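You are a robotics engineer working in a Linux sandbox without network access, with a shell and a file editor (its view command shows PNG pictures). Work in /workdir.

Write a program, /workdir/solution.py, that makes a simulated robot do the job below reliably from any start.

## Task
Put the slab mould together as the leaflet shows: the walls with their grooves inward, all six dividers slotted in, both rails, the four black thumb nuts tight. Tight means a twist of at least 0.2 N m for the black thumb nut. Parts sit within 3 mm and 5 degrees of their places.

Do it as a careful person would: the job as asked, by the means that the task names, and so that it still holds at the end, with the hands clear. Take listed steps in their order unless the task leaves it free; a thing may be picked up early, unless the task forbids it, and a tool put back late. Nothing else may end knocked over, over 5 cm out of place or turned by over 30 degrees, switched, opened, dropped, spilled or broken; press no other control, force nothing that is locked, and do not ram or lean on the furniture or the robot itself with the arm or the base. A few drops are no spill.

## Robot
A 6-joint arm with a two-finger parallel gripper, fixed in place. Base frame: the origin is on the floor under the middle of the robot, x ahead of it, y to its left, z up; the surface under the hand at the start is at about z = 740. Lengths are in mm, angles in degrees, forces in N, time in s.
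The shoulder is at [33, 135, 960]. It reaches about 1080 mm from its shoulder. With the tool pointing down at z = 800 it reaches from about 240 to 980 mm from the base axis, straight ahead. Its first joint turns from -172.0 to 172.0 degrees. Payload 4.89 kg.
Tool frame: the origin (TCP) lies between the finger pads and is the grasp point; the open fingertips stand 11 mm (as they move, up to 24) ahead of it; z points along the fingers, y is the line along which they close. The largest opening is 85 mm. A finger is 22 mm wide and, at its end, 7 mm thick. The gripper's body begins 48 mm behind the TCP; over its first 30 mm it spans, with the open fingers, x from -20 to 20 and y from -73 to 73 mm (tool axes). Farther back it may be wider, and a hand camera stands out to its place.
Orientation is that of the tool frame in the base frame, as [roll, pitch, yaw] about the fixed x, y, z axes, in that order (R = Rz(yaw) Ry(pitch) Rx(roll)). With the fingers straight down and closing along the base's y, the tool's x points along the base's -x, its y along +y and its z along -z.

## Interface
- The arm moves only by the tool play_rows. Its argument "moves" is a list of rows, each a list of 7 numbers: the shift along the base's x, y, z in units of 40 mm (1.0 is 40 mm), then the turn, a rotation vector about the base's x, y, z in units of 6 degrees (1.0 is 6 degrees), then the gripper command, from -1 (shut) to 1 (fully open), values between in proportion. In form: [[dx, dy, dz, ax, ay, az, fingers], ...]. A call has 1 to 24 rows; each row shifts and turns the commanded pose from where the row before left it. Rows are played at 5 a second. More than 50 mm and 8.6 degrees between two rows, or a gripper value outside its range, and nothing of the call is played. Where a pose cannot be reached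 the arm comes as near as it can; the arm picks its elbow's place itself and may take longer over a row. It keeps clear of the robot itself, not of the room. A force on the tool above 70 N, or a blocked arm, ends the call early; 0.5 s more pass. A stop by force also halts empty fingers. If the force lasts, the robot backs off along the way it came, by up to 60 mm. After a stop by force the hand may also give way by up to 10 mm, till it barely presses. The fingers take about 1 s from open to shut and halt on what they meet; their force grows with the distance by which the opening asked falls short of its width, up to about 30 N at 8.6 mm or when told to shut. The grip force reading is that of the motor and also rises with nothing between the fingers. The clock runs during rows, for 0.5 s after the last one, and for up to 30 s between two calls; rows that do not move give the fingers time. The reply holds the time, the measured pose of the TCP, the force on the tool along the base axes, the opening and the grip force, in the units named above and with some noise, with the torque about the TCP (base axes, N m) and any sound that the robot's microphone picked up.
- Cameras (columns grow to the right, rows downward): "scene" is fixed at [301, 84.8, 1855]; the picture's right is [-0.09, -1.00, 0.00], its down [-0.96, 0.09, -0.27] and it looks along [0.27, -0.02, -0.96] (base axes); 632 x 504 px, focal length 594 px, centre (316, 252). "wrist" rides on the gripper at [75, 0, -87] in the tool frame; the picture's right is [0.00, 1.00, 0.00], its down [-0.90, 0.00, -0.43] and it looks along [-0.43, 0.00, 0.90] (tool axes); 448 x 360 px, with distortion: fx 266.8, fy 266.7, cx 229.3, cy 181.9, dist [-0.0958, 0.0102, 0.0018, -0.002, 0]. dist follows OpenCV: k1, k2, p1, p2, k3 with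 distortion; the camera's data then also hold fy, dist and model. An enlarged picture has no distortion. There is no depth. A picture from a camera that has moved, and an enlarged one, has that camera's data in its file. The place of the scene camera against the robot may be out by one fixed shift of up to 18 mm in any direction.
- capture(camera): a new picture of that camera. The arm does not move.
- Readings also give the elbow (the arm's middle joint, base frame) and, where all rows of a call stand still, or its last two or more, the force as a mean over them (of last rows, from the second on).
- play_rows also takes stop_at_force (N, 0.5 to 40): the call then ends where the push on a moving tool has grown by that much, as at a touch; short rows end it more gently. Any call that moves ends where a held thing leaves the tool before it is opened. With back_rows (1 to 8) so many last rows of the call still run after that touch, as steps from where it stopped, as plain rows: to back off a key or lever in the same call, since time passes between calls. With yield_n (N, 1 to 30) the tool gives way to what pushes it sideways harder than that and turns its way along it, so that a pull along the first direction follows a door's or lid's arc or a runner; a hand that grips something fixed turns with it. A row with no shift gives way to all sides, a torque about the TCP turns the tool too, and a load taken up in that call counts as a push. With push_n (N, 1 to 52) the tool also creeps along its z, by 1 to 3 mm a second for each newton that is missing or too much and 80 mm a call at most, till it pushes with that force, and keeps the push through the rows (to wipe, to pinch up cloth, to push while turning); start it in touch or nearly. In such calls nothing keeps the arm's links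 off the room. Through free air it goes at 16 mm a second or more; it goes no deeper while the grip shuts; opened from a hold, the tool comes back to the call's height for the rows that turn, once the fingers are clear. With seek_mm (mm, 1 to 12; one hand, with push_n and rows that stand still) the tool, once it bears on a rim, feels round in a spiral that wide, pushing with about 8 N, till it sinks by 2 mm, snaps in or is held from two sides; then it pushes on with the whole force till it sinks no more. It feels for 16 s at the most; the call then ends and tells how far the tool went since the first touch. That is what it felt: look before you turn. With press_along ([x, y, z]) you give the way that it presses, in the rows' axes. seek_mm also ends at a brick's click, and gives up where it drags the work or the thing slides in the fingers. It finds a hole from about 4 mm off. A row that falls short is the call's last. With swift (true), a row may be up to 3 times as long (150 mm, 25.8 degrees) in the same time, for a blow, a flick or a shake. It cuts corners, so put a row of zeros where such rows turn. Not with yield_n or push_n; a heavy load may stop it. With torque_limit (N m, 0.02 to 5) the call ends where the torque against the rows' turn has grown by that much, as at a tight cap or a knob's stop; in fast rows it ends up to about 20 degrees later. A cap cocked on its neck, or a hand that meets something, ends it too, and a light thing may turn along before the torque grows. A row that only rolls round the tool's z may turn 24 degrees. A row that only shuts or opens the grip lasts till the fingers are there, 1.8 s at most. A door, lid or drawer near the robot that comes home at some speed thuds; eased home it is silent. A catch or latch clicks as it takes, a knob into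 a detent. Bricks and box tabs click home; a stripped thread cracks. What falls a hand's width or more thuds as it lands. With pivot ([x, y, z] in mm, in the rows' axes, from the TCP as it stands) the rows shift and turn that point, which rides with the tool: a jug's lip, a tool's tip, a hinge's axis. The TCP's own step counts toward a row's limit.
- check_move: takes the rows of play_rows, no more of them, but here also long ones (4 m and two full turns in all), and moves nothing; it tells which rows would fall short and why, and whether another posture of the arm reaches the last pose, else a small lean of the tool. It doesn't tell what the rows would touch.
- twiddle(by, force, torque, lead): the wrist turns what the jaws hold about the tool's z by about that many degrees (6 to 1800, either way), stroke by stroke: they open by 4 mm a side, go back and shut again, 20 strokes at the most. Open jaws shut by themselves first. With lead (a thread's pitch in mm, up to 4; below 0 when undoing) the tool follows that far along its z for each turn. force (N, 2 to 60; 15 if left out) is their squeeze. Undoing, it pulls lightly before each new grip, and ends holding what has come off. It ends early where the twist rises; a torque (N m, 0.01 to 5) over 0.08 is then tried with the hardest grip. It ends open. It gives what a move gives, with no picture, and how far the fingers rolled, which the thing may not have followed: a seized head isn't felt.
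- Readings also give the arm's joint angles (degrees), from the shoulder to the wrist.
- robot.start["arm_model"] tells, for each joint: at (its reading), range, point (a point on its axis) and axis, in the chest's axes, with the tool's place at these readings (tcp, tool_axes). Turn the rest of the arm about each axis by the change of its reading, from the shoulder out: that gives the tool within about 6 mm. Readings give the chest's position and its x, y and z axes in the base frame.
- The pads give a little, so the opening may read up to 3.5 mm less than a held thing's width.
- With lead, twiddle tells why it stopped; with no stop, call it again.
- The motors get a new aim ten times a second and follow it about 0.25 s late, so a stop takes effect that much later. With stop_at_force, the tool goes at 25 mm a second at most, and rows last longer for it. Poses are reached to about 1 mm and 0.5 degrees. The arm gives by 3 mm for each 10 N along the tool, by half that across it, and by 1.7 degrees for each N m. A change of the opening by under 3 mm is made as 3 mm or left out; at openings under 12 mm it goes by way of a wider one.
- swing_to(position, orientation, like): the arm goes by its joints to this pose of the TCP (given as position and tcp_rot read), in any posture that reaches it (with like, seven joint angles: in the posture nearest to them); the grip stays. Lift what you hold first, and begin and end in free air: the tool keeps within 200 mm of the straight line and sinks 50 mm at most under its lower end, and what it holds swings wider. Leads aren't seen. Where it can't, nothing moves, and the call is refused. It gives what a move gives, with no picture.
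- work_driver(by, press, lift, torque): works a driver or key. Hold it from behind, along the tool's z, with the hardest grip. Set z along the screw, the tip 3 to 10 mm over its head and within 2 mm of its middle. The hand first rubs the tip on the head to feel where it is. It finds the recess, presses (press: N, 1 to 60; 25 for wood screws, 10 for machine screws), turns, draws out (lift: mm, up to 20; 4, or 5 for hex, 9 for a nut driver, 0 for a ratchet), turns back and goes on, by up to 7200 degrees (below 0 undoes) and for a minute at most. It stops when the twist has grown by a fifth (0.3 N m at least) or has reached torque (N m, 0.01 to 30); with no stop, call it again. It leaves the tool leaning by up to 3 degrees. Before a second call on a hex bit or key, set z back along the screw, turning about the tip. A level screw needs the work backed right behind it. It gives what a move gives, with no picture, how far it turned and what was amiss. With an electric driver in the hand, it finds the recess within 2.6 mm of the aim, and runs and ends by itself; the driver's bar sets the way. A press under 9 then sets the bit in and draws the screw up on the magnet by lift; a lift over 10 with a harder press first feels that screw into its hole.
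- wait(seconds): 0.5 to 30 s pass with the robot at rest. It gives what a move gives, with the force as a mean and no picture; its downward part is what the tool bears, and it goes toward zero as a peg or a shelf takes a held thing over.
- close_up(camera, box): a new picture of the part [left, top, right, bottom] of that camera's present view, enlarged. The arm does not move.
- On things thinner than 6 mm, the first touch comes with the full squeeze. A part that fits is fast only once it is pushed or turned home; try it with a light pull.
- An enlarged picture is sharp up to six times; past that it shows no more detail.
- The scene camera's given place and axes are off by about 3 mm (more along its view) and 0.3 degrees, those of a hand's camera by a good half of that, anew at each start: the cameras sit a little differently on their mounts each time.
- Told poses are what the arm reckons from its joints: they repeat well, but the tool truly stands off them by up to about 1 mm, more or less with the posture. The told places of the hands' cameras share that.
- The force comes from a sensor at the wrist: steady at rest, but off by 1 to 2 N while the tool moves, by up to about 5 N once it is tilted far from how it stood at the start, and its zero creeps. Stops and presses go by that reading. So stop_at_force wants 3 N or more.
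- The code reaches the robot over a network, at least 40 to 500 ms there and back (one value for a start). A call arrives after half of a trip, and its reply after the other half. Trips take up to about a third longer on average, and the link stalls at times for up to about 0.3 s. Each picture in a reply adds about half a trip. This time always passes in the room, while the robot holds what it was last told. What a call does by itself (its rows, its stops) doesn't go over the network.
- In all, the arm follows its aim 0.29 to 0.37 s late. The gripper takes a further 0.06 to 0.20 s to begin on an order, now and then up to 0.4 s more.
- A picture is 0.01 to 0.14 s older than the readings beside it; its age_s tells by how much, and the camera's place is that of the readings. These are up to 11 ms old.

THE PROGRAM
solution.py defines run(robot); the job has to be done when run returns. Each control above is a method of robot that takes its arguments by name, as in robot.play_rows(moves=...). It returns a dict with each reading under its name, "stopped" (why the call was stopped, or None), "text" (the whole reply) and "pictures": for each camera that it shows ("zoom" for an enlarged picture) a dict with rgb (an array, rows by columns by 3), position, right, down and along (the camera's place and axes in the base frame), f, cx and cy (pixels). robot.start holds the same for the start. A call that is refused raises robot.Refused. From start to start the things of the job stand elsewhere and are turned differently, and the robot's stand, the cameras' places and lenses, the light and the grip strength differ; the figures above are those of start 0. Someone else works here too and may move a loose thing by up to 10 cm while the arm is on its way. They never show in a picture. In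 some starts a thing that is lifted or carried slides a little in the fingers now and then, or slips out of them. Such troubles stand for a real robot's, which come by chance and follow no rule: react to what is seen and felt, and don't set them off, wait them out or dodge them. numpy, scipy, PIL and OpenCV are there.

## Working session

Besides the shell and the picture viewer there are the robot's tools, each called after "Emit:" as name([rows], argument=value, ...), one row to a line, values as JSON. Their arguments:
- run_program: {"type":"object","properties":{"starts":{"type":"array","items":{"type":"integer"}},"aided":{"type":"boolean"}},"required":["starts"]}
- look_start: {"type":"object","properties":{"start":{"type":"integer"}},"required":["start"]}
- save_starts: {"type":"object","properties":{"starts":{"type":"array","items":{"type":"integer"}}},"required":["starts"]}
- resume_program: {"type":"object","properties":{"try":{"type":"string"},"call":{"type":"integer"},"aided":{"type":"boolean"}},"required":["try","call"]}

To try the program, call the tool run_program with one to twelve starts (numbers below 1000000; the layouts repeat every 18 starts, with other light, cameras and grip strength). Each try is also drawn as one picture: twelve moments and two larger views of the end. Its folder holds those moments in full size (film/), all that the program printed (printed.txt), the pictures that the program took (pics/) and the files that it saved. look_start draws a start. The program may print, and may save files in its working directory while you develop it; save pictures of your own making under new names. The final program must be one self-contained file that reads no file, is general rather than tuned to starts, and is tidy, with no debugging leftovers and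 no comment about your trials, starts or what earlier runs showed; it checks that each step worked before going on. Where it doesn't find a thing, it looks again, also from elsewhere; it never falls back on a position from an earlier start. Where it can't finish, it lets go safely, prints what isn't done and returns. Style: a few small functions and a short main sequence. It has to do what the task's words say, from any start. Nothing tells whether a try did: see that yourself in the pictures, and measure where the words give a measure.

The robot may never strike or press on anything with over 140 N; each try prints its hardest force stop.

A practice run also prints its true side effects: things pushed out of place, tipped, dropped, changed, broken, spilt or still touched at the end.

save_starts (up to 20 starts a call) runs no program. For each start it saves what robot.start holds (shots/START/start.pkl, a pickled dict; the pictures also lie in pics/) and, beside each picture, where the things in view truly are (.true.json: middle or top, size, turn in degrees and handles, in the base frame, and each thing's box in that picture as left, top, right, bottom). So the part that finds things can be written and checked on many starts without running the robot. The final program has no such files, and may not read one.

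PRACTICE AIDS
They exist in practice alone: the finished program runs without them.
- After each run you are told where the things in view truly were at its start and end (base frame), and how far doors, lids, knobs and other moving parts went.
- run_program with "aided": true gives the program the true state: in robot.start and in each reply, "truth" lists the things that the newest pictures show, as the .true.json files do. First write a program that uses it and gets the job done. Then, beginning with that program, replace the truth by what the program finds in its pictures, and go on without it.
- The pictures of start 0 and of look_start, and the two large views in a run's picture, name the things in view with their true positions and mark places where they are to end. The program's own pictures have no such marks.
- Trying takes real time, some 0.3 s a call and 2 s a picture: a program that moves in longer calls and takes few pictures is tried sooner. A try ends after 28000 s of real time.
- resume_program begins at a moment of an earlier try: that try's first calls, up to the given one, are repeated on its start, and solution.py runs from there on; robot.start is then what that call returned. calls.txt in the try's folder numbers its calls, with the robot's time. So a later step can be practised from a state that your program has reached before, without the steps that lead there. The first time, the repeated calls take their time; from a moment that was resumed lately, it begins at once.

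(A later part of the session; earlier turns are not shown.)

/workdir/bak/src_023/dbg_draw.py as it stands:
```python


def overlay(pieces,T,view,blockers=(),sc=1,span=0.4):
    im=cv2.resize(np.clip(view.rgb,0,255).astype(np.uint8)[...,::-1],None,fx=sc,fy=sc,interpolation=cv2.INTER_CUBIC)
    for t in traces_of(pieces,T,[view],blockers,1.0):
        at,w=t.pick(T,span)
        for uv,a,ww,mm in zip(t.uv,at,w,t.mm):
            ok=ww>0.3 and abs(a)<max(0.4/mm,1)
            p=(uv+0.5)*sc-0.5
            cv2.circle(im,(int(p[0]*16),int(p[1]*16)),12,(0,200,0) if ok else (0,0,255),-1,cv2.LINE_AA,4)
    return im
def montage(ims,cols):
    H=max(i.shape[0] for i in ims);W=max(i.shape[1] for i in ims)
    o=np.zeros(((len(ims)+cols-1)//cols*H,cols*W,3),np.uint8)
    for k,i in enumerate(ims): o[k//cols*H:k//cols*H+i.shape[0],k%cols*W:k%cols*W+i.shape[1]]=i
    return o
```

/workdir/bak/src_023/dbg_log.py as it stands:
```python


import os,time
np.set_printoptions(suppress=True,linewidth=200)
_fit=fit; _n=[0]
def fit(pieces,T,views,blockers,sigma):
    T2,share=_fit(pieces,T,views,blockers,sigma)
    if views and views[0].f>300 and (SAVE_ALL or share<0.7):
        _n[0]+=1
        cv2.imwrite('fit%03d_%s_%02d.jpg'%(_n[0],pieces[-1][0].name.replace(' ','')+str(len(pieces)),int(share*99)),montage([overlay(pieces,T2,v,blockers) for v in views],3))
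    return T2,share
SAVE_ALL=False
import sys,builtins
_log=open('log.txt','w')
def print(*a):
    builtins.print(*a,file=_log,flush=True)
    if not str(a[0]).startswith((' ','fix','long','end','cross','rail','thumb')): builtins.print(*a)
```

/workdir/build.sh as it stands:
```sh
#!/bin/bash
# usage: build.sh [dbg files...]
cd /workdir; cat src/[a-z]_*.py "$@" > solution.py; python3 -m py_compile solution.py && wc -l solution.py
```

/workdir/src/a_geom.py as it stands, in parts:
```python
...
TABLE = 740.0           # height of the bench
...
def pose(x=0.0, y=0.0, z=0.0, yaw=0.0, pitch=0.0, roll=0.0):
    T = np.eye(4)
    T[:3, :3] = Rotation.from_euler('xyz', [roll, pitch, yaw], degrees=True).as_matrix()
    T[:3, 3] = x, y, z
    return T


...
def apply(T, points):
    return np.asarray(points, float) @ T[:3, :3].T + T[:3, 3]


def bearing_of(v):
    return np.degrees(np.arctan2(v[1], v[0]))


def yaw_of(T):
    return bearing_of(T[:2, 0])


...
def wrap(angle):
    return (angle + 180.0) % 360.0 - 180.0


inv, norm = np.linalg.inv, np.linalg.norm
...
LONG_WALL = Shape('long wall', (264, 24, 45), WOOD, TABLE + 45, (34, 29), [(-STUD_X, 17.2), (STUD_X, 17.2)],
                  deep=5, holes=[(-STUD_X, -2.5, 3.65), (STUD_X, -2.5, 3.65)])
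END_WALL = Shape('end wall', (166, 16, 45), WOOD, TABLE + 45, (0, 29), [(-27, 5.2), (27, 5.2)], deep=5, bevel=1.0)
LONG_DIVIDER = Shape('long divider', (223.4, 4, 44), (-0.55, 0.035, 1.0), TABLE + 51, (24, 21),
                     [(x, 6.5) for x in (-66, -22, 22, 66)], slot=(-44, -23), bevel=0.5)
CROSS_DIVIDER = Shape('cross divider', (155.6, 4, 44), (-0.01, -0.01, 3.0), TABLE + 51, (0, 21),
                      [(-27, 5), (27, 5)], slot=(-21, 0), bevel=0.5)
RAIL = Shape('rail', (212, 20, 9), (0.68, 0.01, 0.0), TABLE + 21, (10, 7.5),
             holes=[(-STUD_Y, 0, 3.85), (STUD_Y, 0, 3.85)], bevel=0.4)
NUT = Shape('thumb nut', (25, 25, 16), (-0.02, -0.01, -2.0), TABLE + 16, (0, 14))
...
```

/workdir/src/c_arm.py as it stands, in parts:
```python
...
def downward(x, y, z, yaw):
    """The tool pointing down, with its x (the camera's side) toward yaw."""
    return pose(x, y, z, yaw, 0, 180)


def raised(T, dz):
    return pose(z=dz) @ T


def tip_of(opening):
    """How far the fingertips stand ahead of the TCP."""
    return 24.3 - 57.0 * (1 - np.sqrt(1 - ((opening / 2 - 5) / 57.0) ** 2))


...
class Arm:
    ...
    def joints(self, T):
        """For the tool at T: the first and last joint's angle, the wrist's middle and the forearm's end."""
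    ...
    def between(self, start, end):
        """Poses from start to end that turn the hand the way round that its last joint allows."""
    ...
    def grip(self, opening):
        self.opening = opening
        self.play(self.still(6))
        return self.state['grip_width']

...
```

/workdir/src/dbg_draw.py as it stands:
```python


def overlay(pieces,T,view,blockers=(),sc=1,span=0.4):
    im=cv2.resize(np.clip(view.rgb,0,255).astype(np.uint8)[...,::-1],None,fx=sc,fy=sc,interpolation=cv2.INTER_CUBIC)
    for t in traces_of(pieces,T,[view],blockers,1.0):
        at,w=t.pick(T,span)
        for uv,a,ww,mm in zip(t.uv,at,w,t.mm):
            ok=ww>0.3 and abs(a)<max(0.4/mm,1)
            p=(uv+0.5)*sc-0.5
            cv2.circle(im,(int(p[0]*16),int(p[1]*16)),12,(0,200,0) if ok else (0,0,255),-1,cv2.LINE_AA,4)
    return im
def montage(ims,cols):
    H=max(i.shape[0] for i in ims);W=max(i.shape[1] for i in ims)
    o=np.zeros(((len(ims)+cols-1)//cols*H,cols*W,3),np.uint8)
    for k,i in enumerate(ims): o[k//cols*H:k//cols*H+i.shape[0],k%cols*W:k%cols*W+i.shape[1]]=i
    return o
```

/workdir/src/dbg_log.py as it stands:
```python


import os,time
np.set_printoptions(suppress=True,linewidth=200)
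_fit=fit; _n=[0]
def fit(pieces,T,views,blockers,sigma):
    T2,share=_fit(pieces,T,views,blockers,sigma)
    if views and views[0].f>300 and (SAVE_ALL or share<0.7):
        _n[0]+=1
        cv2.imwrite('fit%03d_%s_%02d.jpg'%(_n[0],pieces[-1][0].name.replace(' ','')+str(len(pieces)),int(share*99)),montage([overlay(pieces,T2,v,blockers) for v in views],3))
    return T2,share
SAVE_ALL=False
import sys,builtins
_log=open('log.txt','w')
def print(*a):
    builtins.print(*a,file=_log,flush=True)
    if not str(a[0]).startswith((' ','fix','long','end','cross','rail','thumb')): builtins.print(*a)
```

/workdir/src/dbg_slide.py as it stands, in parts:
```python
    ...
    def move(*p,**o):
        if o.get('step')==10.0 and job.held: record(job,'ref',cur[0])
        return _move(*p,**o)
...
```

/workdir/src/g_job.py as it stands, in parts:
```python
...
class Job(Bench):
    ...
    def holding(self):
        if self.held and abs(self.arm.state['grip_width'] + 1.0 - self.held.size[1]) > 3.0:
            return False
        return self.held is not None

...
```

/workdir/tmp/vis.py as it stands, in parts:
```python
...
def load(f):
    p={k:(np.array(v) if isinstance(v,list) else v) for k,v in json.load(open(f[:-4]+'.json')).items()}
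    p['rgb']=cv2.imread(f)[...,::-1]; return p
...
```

View /workdir/tmp/o.jpg

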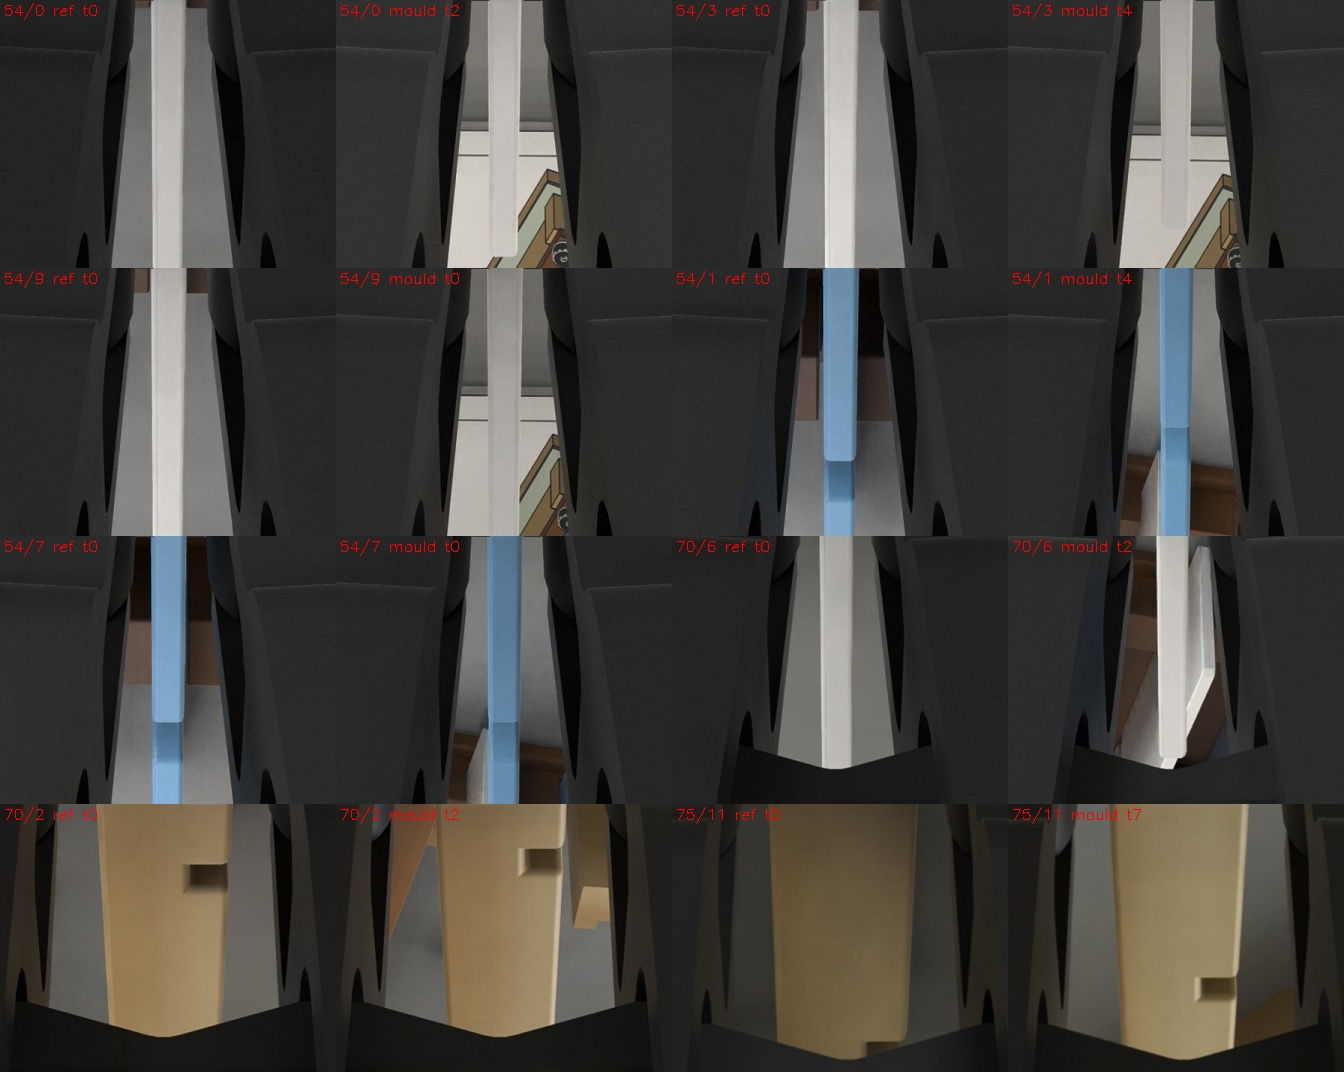

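```bash
cd /workdir; python3 - <<'E'
import pickle,numpy as np,cv2
cols=[]
for s,ks in ((54,(0,3,6,9,1,10,7)),(70,(6,)),(56,(3,))):
    L=pickle.load(open(f'/workdir/runs/024_start{s}/log.pkl','rb'))
    for k in ks:
        rs=[r for r in L if r['k']==k]
        for r in rs[:2]:
            im=np.vstack([cv2.imdecode(p['rgb'],1)[...,::-1][:,224-45:224+45] for p in r['pics'][1:]])
            im=np.ascontiguousarray(cv2.resize(im,None,fx=.8,fy=.8,interpolation=cv2.INTER_AREA))
            cv2.putText(im,f"{s}/{k} t{r['truth']['tilt']}",(0,15),0,.45,(0,0,255),1)
            cols.append(im)
        g=rs[0]['grip']; print(s,k,g[:3,3].round(1),g[0,0].round(1))
cv2.imwrite('tmp/o.jpg',np.hstack(cols))
E
```

```text
54 0 [-11.7  -0.    3.7] -1.0
54 3 [-11.9  -0.    3. ] -1.0
54 6 [-12.9  -0.    3.1] -1.0
54 9 [-11.6  -0.    2.7] -1.0
54 1 [-44.   -0.    2.5] -1.0
54 10 [-44.6  -0.    2.6] -1.0
54 7 [-44.2  -0.    3.5] -1.0
70 6 [-12.3  -0.    3.8] -1.0
56 3 [-12.1  -0.    3.1] -1.0
```

View /workdir/tmp/o.jpg

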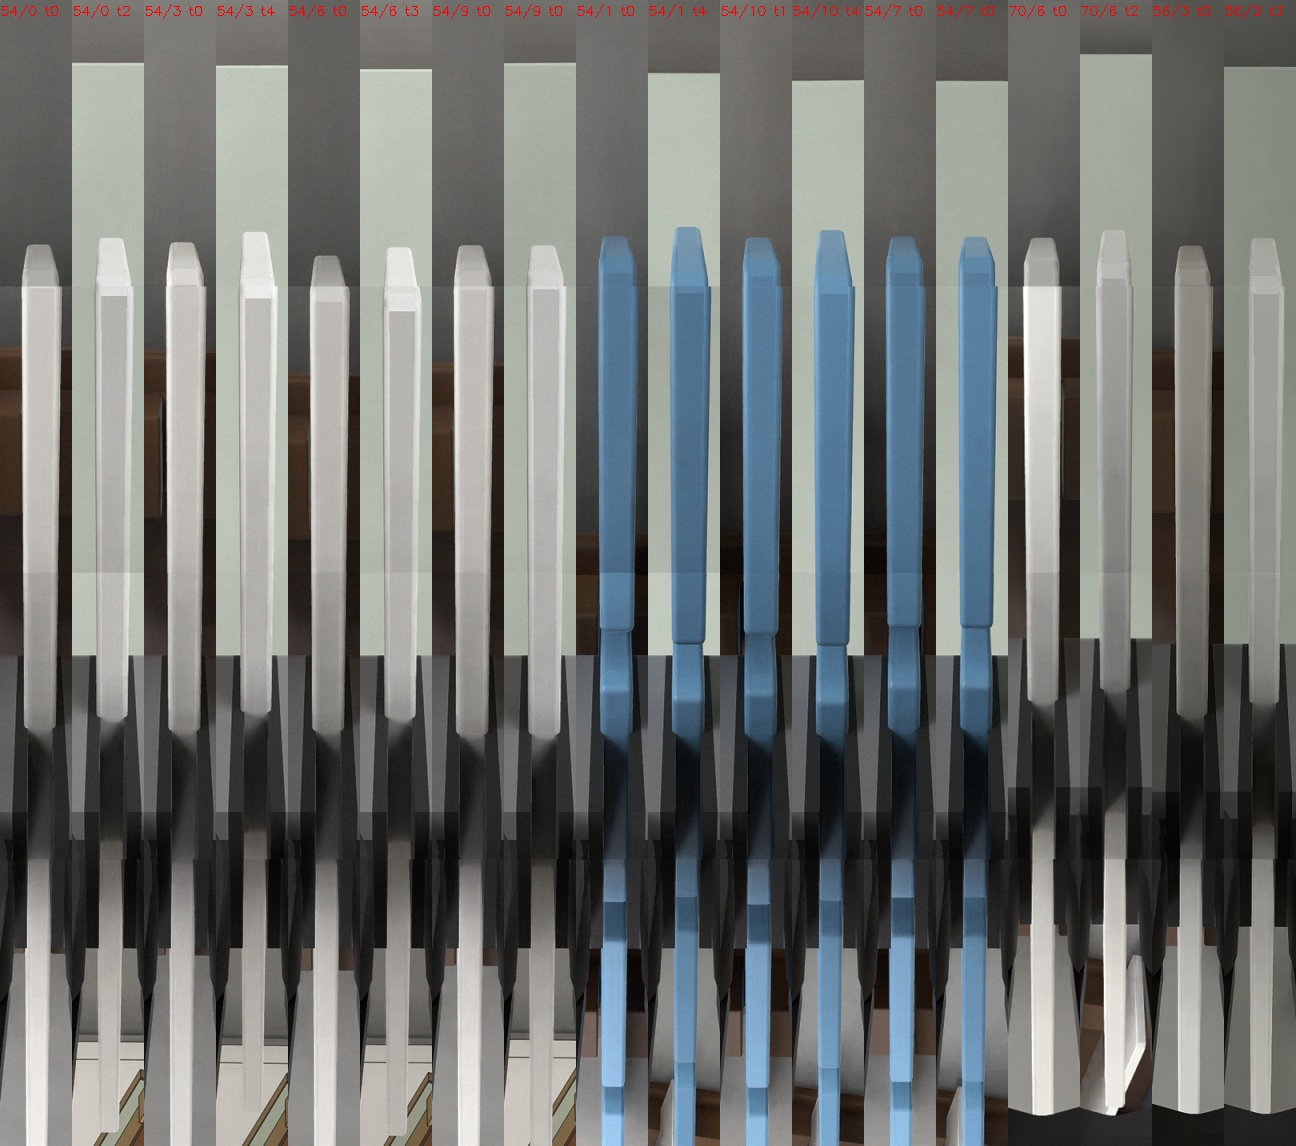

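```bash
cd /workdir
python3 - <<'E'
import pickle
s=pickle.load(open('/workdir/shots/0/start.pkl','rb'))
print(s['arm_model']['range'])
E
cat > src/dbg_topple.py <<'E'


NAMES={'long wall':LONG_WALL,'end wall':END_WALL,'long divider':LONG_DIVIDER,'cross divider':CROSS_DIVIDER,'clamp rail':RAIL,'black thumb nut':NUT}
def run(robot):
    start=int(os.getcwd().split('start')[-1]); n=start//18%6
    arm=Arm(robot); S=np.array([390.,-60])
    def go(T,**k): return arm.move(*arm.between(arm.pose,T),**k)
    def truth(name,near,tag=None):
        r=robot.close_up(camera='wrist',box=[0,0,448,360]); ts=[t for t in r['truth'] if t['name']==name]
        t=min(ts,key=lambda t:norm(np.array(t['centre'])[:2]-near[:2])) if ts else None
        if tag: print(' ',tag,t and (t['centre'],t['yaw'],t['tilt'],apply(inv(arm.pose),t['centre']).round(1)),arm.state['grip_width'],arm.state['stopped'])
        return t
    def near_yaw(x,y,z,yaw): return min((downward(x,y,z,yaw+k) for k in (0,180)),key=lambda T:abs(arm.joints(T)[1]))
    for name,at in (('cross divider',(482,-263)),('long divider',(615,-293)),('end wall',(741,-272)),('long wall',(472,322))):
        shape=NAMES[name]; L,W,H=shape.size; print(' ',name)
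        arm.opening=W+16; go(downward(*at,960,180+bearing_of(at))); t=truth(name,np.array(at))
        go(near_yaw(*t['centre'][:2],905,t['yaw'])); arm.move(raised(arm.pose,shape.rest-shape.hold[1]+tip_of(W)-arm.pose[2,3]),step=20.); arm.grip(0)
        arm.move(raised(arm.pose,905-arm.pose[2,3])); T=near_yaw(*S,905,90); go(T)
        lean=T@pose(roll=25 if W<10 else 45); go(lean); arm.move(raised(lean,-80),rest=0); arm.move(raised(lean,-150),step=4.,stop_at_force=3); arm.move(raised(arm.pose,3))
        arm.grip(W+30); arm.move(arm.pose@pose(z=-60))
        for trial in range(2):
            arm.opening=66; go(downward(*S,960,180)); t=truth(name,S,'lies')
            if not t or t['tilt']<60: break
            T=near_yaw(*t['centre'][:2],790,t['yaw']); go(raised(T,60)); arm.move(T)
            depth=W if W<10 else (6,6,10,10,W-1,W-1)[n]
            arm.opening=54; arm.move(raised(T,TABLE+W+tip_of(54)+6-790))
            if W<10:
                arm.move(raised(arm.pose,-14),step=1.,stop_at_force=3,rest=0); z=arm.pose[2,3]; f=arm.state['force']
                arm.move(raised(arm.pose,2.2)); print('  touch',round(z-tip_of(54)-TABLE,1),f,round(arm.pose[2,3]-z,1),arm.state['force'])
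            else: arm.move(raised(arm.pose,TABLE+W-depth+tip_of(H)-arm.pose[2,3]))
            arm.grip(0); print('  closed',arm.state['grip_width'],arm.state['force']); arm.move(raised(arm.pose,900-arm.pose[2,3])); truth(name,S,'lifted')
            tilt=(100,105,110,115,100,110)[n] if W<10 else (115,125,115,125,120,130)[n]+(0 if W<20 else 5)
            first=arm.joints(downward(*S,900,0))[0]
            side=min((90,-90),key=lambda k:abs(wrap(first+k-yaw_of(arm.pose))))
            z=900+242*np.sin(np.radians(tilt-90))
            go(pose(*S,z,first)@downward(0,0,0,side)); up=pose(*S,z,first)@pose(pitch=tilt)@downward(0,0,0,side)
            go(up); truth(name,S,'up%d'%tilt); arm.grip(H+12 if W<10 else H+22); truth(name,S,'open'); arm.grip(0); truth(name,S,'shut')
            down=pose(*S,900,first)@downward(0,0,0,side); go(raised(down,z-900)); arm.move(raised(down,-90)); truth(name,S,'down')
            arm.move(raised(arm.pose,-70),step=3.,stop_at_force=3,rest=0); arm.move(raised(arm.pose,1.5)); print('  tips',round(arm.pose[2,3]-TABLE-tip_of(W),1))
            arm.grip(max(13,W+5)); arm.move(raised(arm.pose,TABLE+H-shape.hold[1]+tip_of(W)-arm.pose[2,3]),step=5.); truth(name,S,'caged'); arm.grip(0); arm.move(raised(arm.pose,30)); t=truth(name,S,'again')
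            T=arm.pose.copy()
            if trial==0:
                lean=raised(T,40)@pose(roll=25 if W<10 else 45); go(lean); arm.move(raised(lean,-75),step=4.,stop_at_force=3); arm.move(raised(arm.pose,3)); arm.grip(W+30); arm.move(arm.pose@pose(z=-60))
            else:
                arm.move(raised(T,905-T[2,3])); go(near_yaw(560+40*list(NAMES).index(name),45,905,90)); arm.move(raised(arm.pose,-75)); arm.grip(W+16); arm.move(raised(arm.pose,100))
E
./build.sh src/dbg_draw.py src/dbg_log.py src/dbg_topple.py
```

```text
[[-170.0, 170.0], [-95.0, 112.0], [0.0, 0.0], [2.0, 164.0], [-66.0, 273.0], [-170.0, 170.0], [-175.0, 175.0]]
1093 solution.py
```

Emit:
run_program(starts=[0,18,36,72,90], aided=true)

```text
start 0: the program ran to its end; ended at 598 s after 313 calls; force stops 1, the hardest at 70 N; side effects: none; picture: runs/025_start0/film.png
truly, at the start (base frame, mm): slab mould base middle [625.0, 45.0, 784.0], turned 91.0 degrees; long wall middle [472.0, 322.0, 762.0], turned -90.0 degrees; end wall middle [741.0, -273.0, 762.0], turned -69.0 degrees; long divider middle [614.0, -294.0, 769.0], turned -103.0 degrees; clamp rail middle [711.0, 315.0, 756.0], turned -75.0 degrees; long wall middle [587.0, 364.0, 762.0], turned 83.0 degrees; end wall middle [910.0, -232.0, 762.0], turned -50.0 degrees; long divider middle [648.0, -301.0, 769.0], turned -103.0 degrees; clamp rail middle [763.0, 329.0, 756.0], turned -75.0 degrees; cross divider middle [482.0, -264.0, 769.0], turned -103.0 degrees; cross divider middle [515.0, -271.0, 769.0], turned -103.0 degrees; cross divider middle [548.0, -279.0, 769.0], turned -103.0 degrees; cross divider middle [581.0, -286.0, 769.0], turned -103.0 degrees; black thumb nut middle [849.0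, 459.0, 748.0], turned -30.0 degrees; black thumb nut middle [813.0, 533.0, 748.0], turned 155.0 degrees; black thumb nut middle [845.0, 287.0, 748.0], turned 120.0 degrees
truly, at the end (base frame, mm): slab mould base middle [626.0, 45.0, 784.0], turned 91.0 degrees; long wall middle [561.0, 43.0, 782.0], turned 90.0 degrees; end wall middle [601.0, 46.0, 782.0], turned -90.0 degrees; long divider middle [451.0, -109.0, 745.0], turned -107.0 degrees; clamp rail middle [711.0, 315.0, 756.0], turned -75.0 degrees; long wall middle [587.0, 364.0, 762.0], turned 83.0 degrees; end wall middle [910.0, -232.0, 762.0], turned -50.0 degrees; long divider middle [648.0, -301.0, 769.0], turned -103.0 degrees; clamp rail middle [763.0, 329.0, 756.0], turned -75.0 degrees; cross divider middle [427.0, -83.0, 742.0], turned -123.0 degrees; cross divider middle [515.0, -271.0, 769.0], turned -103.0 degrees; cross divider middle [548.0, -279.0, 769.0], turned -103.0 degrees; cross divider middle [582.0, -286.0, 769.0], turned -103.0 degrees; black thumb nut middle [849.0, 459.0, 748.0], turned -30.0 degrees; black thumb nut middle [813.0, 533.0, 748.0], turned 155.0 degrees; black thumb nut middle [845.0, 287.0, 748.0], turned 120.0 degrees

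start 18: the program ran to its end; ended at 492 s after 249 calls; force stops 0; side effects: none; picture: runs/025_start18/film.png
truly, at the start (base frame, mm): slab mould base middle [625.0, 46.0, 784.0], turned 91.0 degrees; long wall middle [472.0, 322.0, 762.0], turned -90.0 degrees; end wall middle [741.0, -272.0, 762.0], turned -69.0 degrees; long divider middle [615.0, -293.0, 769.0], turned -103.0 degrees; clamp rail middle [710.0, 315.0, 756.0], turned -75.0 degrees; long wall middle [586.0, 364.0, 762.0], turned 83.0 degrees; end wall middle [911.0, -232.0, 762.0], turned -50.0 degrees; long divider middle [648.0, -301.0, 769.0], turned -103.0 degrees; clamp rail middle [763.0, 329.0, 756.0], turned -75.0 degrees; cross divider middle [482.0, -263.0, 769.0], turned -103.0 degrees; cross divider middle [515.0, -271.0, 769.0], turned -103.0 degrees; cross divider middle [548.0, -278.0, 769.0], turned -103.0 degrees; cross divider middle [581.0, -286.0, 769.0], turned -103.0 degrees; black thumb nut middle [849.0, 460.0, 748.0], turned -30.0 degrees; black thumb nut middle [813.0, 533.0, 748.0], turned 155.0 degrees; black thumb nut middle [845.0, 287.0, 748.0], turned 120.0 degrees
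truly, at the end (base frame, mm): slab mould base middle [626.0, 45.0, 784.0], turned 91.0 degrees; long wall middle [560.0, 44.0, 782.0], turned 90.0 degrees; end wall middle [600.0, 45.0, 782.0], turned -90.0 degrees; long divider middle [641.0, 45.0, 782.0], turned -89.0 degrees; clamp rail middle [710.0, 315.0, 756.0], turned -75.0 degrees; long wall middle [586.0, 364.0, 762.0], turned 83.0 degrees; end wall middle [911.0, -232.0, 762.0], turned -50.0 degrees; long divider middle [647.0, -301.0, 769.0], turned -103.0 degrees; clamp rail middle [763.0, 329.0, 756.0], turned -75.0 degrees; cross divider middle [481.0, -263.0, 769.0], turned -103.0 degrees; cross divider middle [515.0, -271.0, 769.0], turned -103.0 degrees; cross divider middle [548.0, -278.0, 769.0], turned -103.0 degrees; cross divider middle [581.0, -286.0, 769.0], turned -103.0 degrees; black thumb nut middle [849.0, 460.0, 748.0], turned -30.0 degrees; black thumb nut middle [813.0, 533.0, 748.0], turned 155.0 degrees; black thumb nut middle [845.0, 287.0, 748.0], turned 120.0 degrees

start 36: the program ran to its end; ended at 650 s after 313 calls; force stops 1, the hardest at 70 N; side effects: none; picture: runs/025_start36/film.png
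truly, at the start (base frame, mm): slab mould base middle [625.0, 46.0, 784.0], turned 91.0 degrees; long wall middle [472.0, 322.0, 762.0], turned -90.0 degrees; end wall middle [741.0, -272.0, 762.0], turned -69.0 degrees; long divider middle [615.0, -293.0, 769.0], turned -103.0 degrees; clamp rail middle [710.0, 315.0, 756.0], turned -75.0 degrees; long wall middle [586.0, 364.0, 762.0], turned 83.0 degrees; end wall middle [911.0, -232.0, 762.0], turned -50.0 degrees; long divider middle [648.0, -301.0, 769.0], turned -103.0 degrees; clamp rail middle [763.0, 329.0, 756.0], turned -75.0 degrees; cross divider middle [482.0, -263.0, 769.0], turned -103.0 degrees; cross divider middle [515.0, -271.0, 769.0], turned -103.0 degrees; cross divider middle [548.0, -278.0, 769.0], turned -103.0 degrees; cross divider middle [581.0, -286.0, 769.0], turned -103.0 degrees; black thumb nut middle [849.0, 460.0, 748.0], turned -30.0 degrees; black thumb nut middle [813.0, 533.0, 748.0], turned 155.0 degrees; black thumb nut middle [845.0, 287.0, 748.0], turned 120.0 degrees
truly, at the end (base frame, mm): slab mould base middle [627.0, 45.0, 784.0], turned 91.0 degrees; long wall middle [560.0, 46.0, 782.0], turned -90.0 degrees; end wall middle [600.0, 41.0, 782.0], turned 91.0 degrees; long divider middle [643.0, 49.0, 782.0], turned -89.0 degrees; clamp rail middle [710.0, 315.0, 756.0], turned -75.0 degrees; long wall middle [586.0, 364.0, 762.0], turned 83.0 degrees; end wall middle [911.0, -232.0, 762.0], turned -50.0 degrees; long divider middle [648.0, -301.0, 769.0], turned -103.0 degrees; clamp rail middle [763.0, 329.0, 756.0], turned -75.0 degrees; cross divider middle [682.0, 46.0, 782.0], turned -89.0 degrees; cross divider middle [515.0, -271.0, 769.0], turned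 -103.0 degrees; cross divider middle [548.0, -278.0, 769.0], turned -103.0 degrees; cross divider middle [581.0, -286.0, 769.0], turned -103.0 degrees; black thumb nut middle [849.0, 460.0, 748.0], turned -30.0 degrees; black thumb nut middle [813.0, 533.0, 748.0], turned 155.0 degrees; black thumb nut middle [845.0, 287.0, 748.0], turned 120.0 degrees

start 72: the program ran to its end; ended at 773 s after 313 calls; force stops 0; side effects: none; picture: runs/025_start72/film.png
truly, at the start (base frame, mm): slab mould base middle [625.0, 45.0, 784.0], turned 91.0 degrees; long wall middle [472.0, 322.0, 762.0], turned -90.0 degrees; end wall middle [741.0, -273.0, 762.0], turned -69.0 degrees; long divider middle [614.0, -294.0, 769.0], turned -103.0 degrees; clamp rail middle [711.0, 315.0, 756.0], turned -75.0 degrees; long wall middle [587.0, 364.0, 762.0], turned 83.0 degrees; end wall middle [910.0, -232.0, 762.0], turned -50.0 degrees; long divider middle [648.0, -301.0, 769.0], turned -103.0 degrees; clamp rail middle [763.0, 329.0, 756.0], turned -75.0 degrees; cross divider middle [482.0, -264.0, 769.0], turned -103.0 degrees; cross divider middle [515.0, -271.0, 769.0], turned -103.0 degrees; cross divider middle [548.0, -279.0, 769.0], turned -103.0 degrees; cross divider middle [581.0, -286.0, 769.0], turned -103.0 degrees; black thumb nut middle [849.0, 459.0, 748.0], turned -30.0 degrees; black thumb nut middle [813.0, 533.0, 748.0], turned 155.0 degrees; black thumb nut middle [845.0, 287.0, 748.0], turned 120.0 degrees
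truly, at the end (base frame, mm): slab mould base middle [626.0, 45.0, 784.0], turned 91.0 degrees; long wall middle [560.0, 45.0, 782.0], turned 90.0 degrees; end wall middle [601.0, 42.0, 782.0], turned -91.0 degrees; long divider middle [641.0, 43.0, 782.0], turned 90.0 degrees; clamp rail middle [711.0, 315.0, 756.0], turned -75.0 degrees; long wall middle [587.0, 364.0, 762.0], turned 83.0 degrees; end wall middle [910.0, -232.0, 762.0], turned -50.0 degrees; long divider middle [648.0, -301.0, 769.0], turned -103.0 degrees; clamp rail middle [763.0, 329.0, 756.0], turned -75.0 degrees; cross divider middle [681.0, 43.0, 782.0], turned 91.0 degrees; cross divider middle [515.0, -271.0, 769.0], turned -103.0 degrees; cross divider middle [548.0, -278.0, 769.0], turned -103.0 degrees; cross divider middle [581.0, -286.0, 769.0], turned -103.0 degrees; black thumb nut middle [849.0, 459.0, 748.0], turned -30.0 degrees; black thumb nut middle [813.0, 533.0, 748.0], turned 155.0 degrees; black thumb nut middle [845.0, 287.0, 748.0], turned 120.0 degrees

start 90: the program ran to its end; ended at 612 s after 313 calls; force stops 1, the hardest at 70 N; side effects: none; picture: runs/025_start90/film.png
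truly, at the start (base frame, mm): slab mould base middle [625.0, 46.0, 784.0], turned 91.0 degrees; long wall middle [472.0, 322.0, 762.0], turned -90.0 degrees; end wall middle [741.0, -272.0, 762.0], turned -69.0 degrees; long divider middle [615.0, -293.0, 769.0], turned -103.0 degrees; clamp rail middle [710.0, 315.0, 756.0], turned -75.0 degrees; long wall middle [586.0, 364.0, 762.0], turned 83.0 degrees; end wall middle [911.0, -232.0, 762.0], turned -50.0 degrees; long divider middle [648.0, -301.0, 769.0], turned -103.0 degrees; clamp rail middle [763.0, 329.0, 756.0], turned -75.0 degrees; cross divider middle [482.0, -263.0, 769.0], turned -103.0 degrees; cross divider middle [515.0, -271.0, 769.0], turned -103.0 degrees; cross divider middle [548.0, -278.0, 769.0], turned -103.0 degrees; cross divider middle [581.0, -286.0, 769.0], turned -103.0 degrees; black thumb nut middle [849.0, 460.0, 748.0], turned -30.0 degrees; black thumb nut middle [813.0, 533.0, 748.0], turned 155.0 degrees; black thumb nut middle [845.0, 287.0, 748.0], turned 120.0 degrees
truly, at the end (base frame, mm): slab mould base middle [626.0, 45.0, 784.0], turned 91.0 degrees; long wall middle [560.0, 45.0, 782.0], turned 90.0 degrees; end wall middle [599.0, 35.0, 782.0], turned 91.0 degrees; long divider middle [642.0, 45.0, 782.0], turned 91.0 degrees; clamp rail middle [710.0, 315.0, 756.0], turned -75.0 degrees; long wall middle [586.0, 364.0, 762.0], turned 83.0 degrees; end wall middle [911.0, -232.0, 762.0], turned -50.0 degrees; long divider middle [648.0, -301.0, 769.0], turned -103.0 degrees; clamp rail middle [763.0, 329.0, 756.0], turned -75.0 degrees; cross divider middle [681.0, 43.0, 782.0], turned 91.0 degrees; cross divider middle [515.0, -271.0, 769.0], turned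 -103.0 degrees; cross divider middle [548.0, -278.0, 769.0], turned -103.0 degrees; cross divider middle [581.0, -286.0, 769.0], turned -103.0 degrees; black thumb nut middle [849.0, 460.0, 748.0], turned -30.0 degrees; black thumb nut middle [813.0, 533.0, 748.0], turned 155.0 degrees; black thumb nut middle [845.0, 287.0, 748.0], turned 120.0 degrees
```

```bash
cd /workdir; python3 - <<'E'
import re
for s in (0,18,36,72,90):
    print('==',s); out=''
    for l in open(f'/workdir/runs/025_start{s}/log.txt'):
        l=l.strip()
        m=re.match(r'(\w+) \(\[(.*?)\], (\S+), (\d+), array\(\[(.*?)\]\)\) (\S+) (.*)',l)
        if m:
            tag=m[1]; p=[round(float(x)) for x in m[5].split(',')]
            if tag=='lies': out+=f'\n   lies t{m[4]} z{m[2].split()[-1]}'
            elif tag in('lifted','shut','down','again','open') or tag.startswith('up'): out+=f' {tag}[{p[0]},{p[1]},{p[2]} t{m[4]} w{m[6]}]' if tag in ('shut','again','lifted') else (' '+tag if tag.startswith('up') else '')
            if m[7]!='None': out+=' STOP:'+m[7][:40]
        elif l.startswith('touch'): out+=' '+l.split(' [')[0]+'/'+l.split('] ')[1].split()[0]
        elif l.startswith('tips'): out+=' '+l
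        elif l.startswith('closed'): out+=' '+l.replace(' ','')
        elif 'None' in l: out+=' <'+l[:30]+'>'
        else: out+='\n'+l
    print(out)
E
```

```text
== 0

cross divider
   lies t90 z742.0 touch 0.3/1.8 closed44.0[0.0,0.0,0.5] lifted[0,0,20 t90 w44.0] up100 shut[-1,0,-1 t80 w4.1] tips 1.2 again[0,1,25 t180 w4.1]
   lies t90 z742.0 touch 0.1/2.1 closed44.0[0.0,-0.5,0.0] lifted[-1,-41,158 t90 w22.0] STOP:stopped in row 5: the held thing left th up100 shut[-1,-190,-72 t90 w0.0] tips 1.0 again[-1,-38,75 t90 w0.0]
long divider
   lies t88 z745.0 touch 4.1/1.9 closed0.0[0.7,-0.4,1.8] lifted[2,-16,156 t84 w0.0] up100 shut[-18,200,-4 t84 w0.0] tips 0.1 again[-21,-36,75 t90 w0.0]
   lies t90 z742.0 touch 0.2/1.9 closed44.0[0.1,-0.4,-0.3] lifted[0,0,20 t90 w44.0] up100 STOP:stopped in row 4: the held thing left th shut[-6,157,141 t93 w0.0] tips 0.5 again[-6,75,73 t93 w0.0]
end wall
   lies t88 z751.0 closed45.2[-0.3,-0.3,0.0] lifted[0,0,21 t88 w45.2] up115 shut[1,-1,-15 t65 w15.5] tips 0.7 again[-4,0,17 t180 w16.0]
   lies t90 z748.0 closed44.8[0.1,-0.4,0.0] lifted[0,0,24 t90 w44.8] up115 shut[1,0,-11 t115 w15.5] tips 1.2 again[1,0,18 t0 w16.0]
long wall
   lies t88 z755.0 closed45.2[0.1,-0.5,0.4] lifted[1,0,24 t88 w45.2] up120 shut[2,0,-19 t62 w26.0] tips 2.5 again[2,0,16 t180 w23.9]
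   lies t95 z754.0 closed45.6[0.1,-0.3,0.3] lifted[0,1,26 t95 w45.6] up120 shut[0,0,-15 t120 w24.4] tips 0.6 again[-2,0,18 t0 w23.9]
== 18

cross divider
   lies t0 z769.0
long divider
   lies t90 z742.0 touch 0.6/2.3 closed43.9[-0.2,0.6,0.5] lifted[0,0,21 t90 w43.9] up105 shut[0,1,-6 t75 w3.6] tips 1.3 <caged None 12.7 None> again[-2,0,25 t180 w3.9]
   lies t90 z742.0 touch 0.7/2.0 closed43.9[0.4,-0.1,0.1] lifted[1,0,21 t90 w43.9] up105 shut[0,0,-3 t105 w3.9] tips 1.8 again[0,0,24 t0 w3.9]
end wall
   lies t90 z748.0 closed44.7[0.5,-0.3,0.4] lifted[-1,0,24 t90 w44.7] up125 shut[0,1,-16 t55 w15.6] tips 1.5 again[-1,0,17 t180 w16.1]
   lies t90 z748.0 closed45.2[0.8,0.3,0.1] lifted[0,0,23 t90 w45.2] up125 shut[0,0,-17 t125 w15.6] tips 1.4 again[0,0,17 t0 w16.1]
long wall
   lies t90 z752.0 closed44.7[-0.2,-0.9,1.5] lifted[0,0,27 t90 w44.7] up130 shut[-1,1,-25 t52 w28.9] tips 0.6 again[-1,-1,16 t180 w23.9]
   lies t90 z752.0 closed45.2[0.8,0.5,1.0] lifted[0,0,28 t90 w45.2] up130 shut[0,1,-26 t128 w29.1] tips 0.6 again[0,0,17 t0 w23.9]
== 36

cross divider
   lies t90 z742.0 touch 0.2/2.2 closed43.9[0.7,-0.3,0.2] lifted[1,0,20 t90 w43.9] up110 shut[1,0,-8 t70 w3.6] tips 0.9 again[2,-24,75 t90 w0.0] STOP:stopped in row 3: the held thing left th
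   lies t90 z742.0 touch 0.4/1.8 closed43.9[0.3,0.2,-0.3] lifted[-1,0,21 t90 w43.9] up110 shut[-3,0,0 t70 w4.0] tips 12.1 again[2,0,25 t180 w4.0]
long divider
   lies t90 z742.0 touch 0.2/2.1 closed43.9[0.3,-0.3,-0.1] lifted[0,0,20 t90 w43.9] up110 shut[-1,227,-80 t90 w0.0] tips 4.7 again[0,-2,75 t90 w0.0]
   lies t90 z742.0 touch 0.2/1.9 closed43.9[0.3,-0.2,-0.1] lifted[-1,0,20 t90 w43.9] up110 shut[0,0,-8 t70 w3.6] tips 0.5 again[3,0,26 t180 w4.0]
end wall
   lies t90 z748.0 closed44.6[0.3,-0.3,-0.1] lifted[0,0,19 t90 w44.6] up115 shut[0,0,-13 t65 w15.5] tips 1.1 again[0,0,18 t180 w15.8]
   lies t90 z748.0 closed45.4[0.1,0.1,-0.3] lifted[0,0,20 t90 w45.4] up115 shut[-1,0,-15 t115 w15.5] tips 0.8 again[0,0,18 t0 w15.8]
long wall
   lies t90 z752.0 closed45.4[0.0,0.1,-0.7] lifted[0,0,23 t90 w45.4] up120 shut[0,0,-21 t62 w27.4] tips 0.2 again[0,0,18 t180 w24.1]
   lies t90 z752.0 closed44.6[0.2,0.4,-0.5] lifted[0,0,23 t90 w44.6] up120 shut[0,0,-18 t119 w25.9] tips 0.6 again[0,0,17 t0 w24.1]
== 72

cross divider
   lies t90 z742.0 touch 0.8/1.8 closed44.0[0.3,0.6,-0.3] lifted[0,-1,20 t90 w44.0] up100 shut[-1,1,-4 t80 w4.1] tips 1.3 again[2,-1,24 t180 w4.1]
   lies t90 z742.0 touch 0.8/2.0 closed44.0[0.3,0.4,0.1] lifted[0,0,21 t90 w44.0] up100 shut[-1,0,-3 t100 w4.1] tips 1.2 again[0,0,26 t0 w4.1]
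long divider
   lies t90 z742.0 touch 0.5/2.0 closed44.0[-0.6,0.1,0.8] lifted[-1,0,21 t90 w44.0] up100 shut[-1,0,-3 t80 w3.6] tips 1.2 again[0,0,24 t180 w4.1]
   lies t90 z742.0 touch 0.6/2.2 closed44.0[0.4,-0.2,-0.1] lifted[-1,0,21 t90 w44.0] up100 shut[-1,0,-3 t100 w4.1] tips 1.2 again[-1,0,25 t0 w4.1]
end wall
   lies t90 z748.0 closed45.2[0.1,0.0,1.2] lifted[-1,0,15 t90 w45.2] up120 shut[0,0,-26 t60 w15.3] tips 1.2 again[-1,-1,17 t180 w16.0]
   lies t90 z748.0 closed45.2[-0.7,-0.3,0.5] lifted[1,0,15 t90 w45.2] up120 shut[0,0,-26 t120 w15.3] tips 1.2 again[-1,0,17 t0 w16.0]
long wall
   lies t90 z752.0 closed44.8[-0.3,0.8,1.0] lifted[0,0,10 t90 w44.8] up125 shut[-1,0,-25 t57 w28.8] tips 0.7 again[0,0,17 t180 w23.9]
   lies t90 z752.0 closed45.2[-3.3,2.6,13.6] lifted[0,0,11 t90 w45.2] up125 shut[-1,0,-25 t124 w29.3] tips 0.1 again[0,-1,17 t0 w23.9]
== 90

cross divider
   lies t90 z742.0 touch 0.3/2.0 closed44.0[0.3,0.3,-0.1] lifted[-1,0,20 t90 w44.0] up110 shut[0,0,-7 t70 w3.5] tips 1.0 <caged None 12.8 None> again[1,0,25 t180 w4.0]
   lies t90 z742.0 touch 0.4/2.5 closed44.0[0.8,0.2,0.8] lifted[-1,0,20 t90 w44.0] up110 shut[0,0,-6 t110 w3.5] tips 0.8 again[-4,0,25 t0 w4.0]
long divider
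   lies t90 z742.0 touch 0.3/2.1 closed44.0[0.9,0.5,0.4] lifted[0,0,20 t90 w44.0] up110 shut[0,0,-7 t70 w3.5] tips 0.9 again[3,0,26 t180 w4.0]
   lies t90 z742.0 touch 0.4/1.9 closed44.0[0.1,0.5,0.5] lifted[0,0,21 t90 w44.0] up110 shut[0,0,-7 t110 w3.5] tips 1.4 again[0,0,24 t0 w4.0]
end wall
   lies t90 z748.0 closed44.9[0.1,-0.6,0.0] lifted[1,0,15 t90 w44.9] up130 shut[0,0,-26 t50 w15.6] tips 0.9 again[0,-1,18 t180 w16.1]
   lies t90 z748.0 closed44.9[0.1,-0.7,2.7] lifted[0,0,16 t90 w44.9] up130 shut[0,0,-25 t130 w15.6] tips 1.0 again[-8,0,18 t0 w16.1]
long wall
   lies t90 z752.0 closed44.9[-0.8,0.2,0.0] lifted[0,0,11 t90 w44.9] up135 shut[0,-1,-24 t47 w28.8] tips 0.4 again[0,0,17 t180 w24.0]
   lies t90 z752.0 closed45.1[-0.3,0.3,0.7] lifted[1,0,12 t90 w44.9] up135 shut[1,0,-25 t134 w29.3] tips 0.1 again[0,0,17 t0 w24.0]
```

```bash
cd /workdir
python3 - <<'E'
import json,glob
seen=set()
for f in glob.glob('/workdir/shots/*/pics/*.true.json')+glob.glob('/workdir/runs/024*/pics/*.true.json')[:400]:
    for t in json.load(open(f))['things']:
        k=(t['name'],tuple(t['size']))
        if k not in seen: seen.add(k); print(k,t.get('foot_top_z'))
E
python3 - <<'E'
import pickle,numpy as np,cv2
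ims=[]
for s in (54,70,57):
    L=pickle.load(open(f'/workdir/runs/024_start{s}/log.pkl','rb'))
    rs=[r for r in L if r['name']=='thumb nut'][:2]
    ims.append(np.hstack([cv2.imdecode(r['pics'][2]['rgb'],1)[...,::-1] for r in rs]+[cv2.imdecode([r for r in L if r['name']=='rail'][1]['pics'][1]['rgb'],1)[...,::-1]]))
cv2.imwrite('/workdir/tmp/o.jpg',np.vstack(ims[:2]))
E
```

```text
('slab mould base', (290.0, 230.0, 88.0)) [740.0, 828.0]
('long wall', (264.0, 24.0, 45.0)) [740.0, 785.0]
('end wall', (166.0, 16.0, 45.0)) [740.0, 785.0]
('long divider', (224.0, 4.0, 44.0)) [747.0, 791.0]
('clamp rail', (212.0, 20.0, 9.0)) [752.0, 761.0]
('cross divider', (156.0, 4.0, 44.0)) [747.0, 791.0]
('black thumb nut', (26.0, 26.0, 16.0)) [740.0, 756.0]
```

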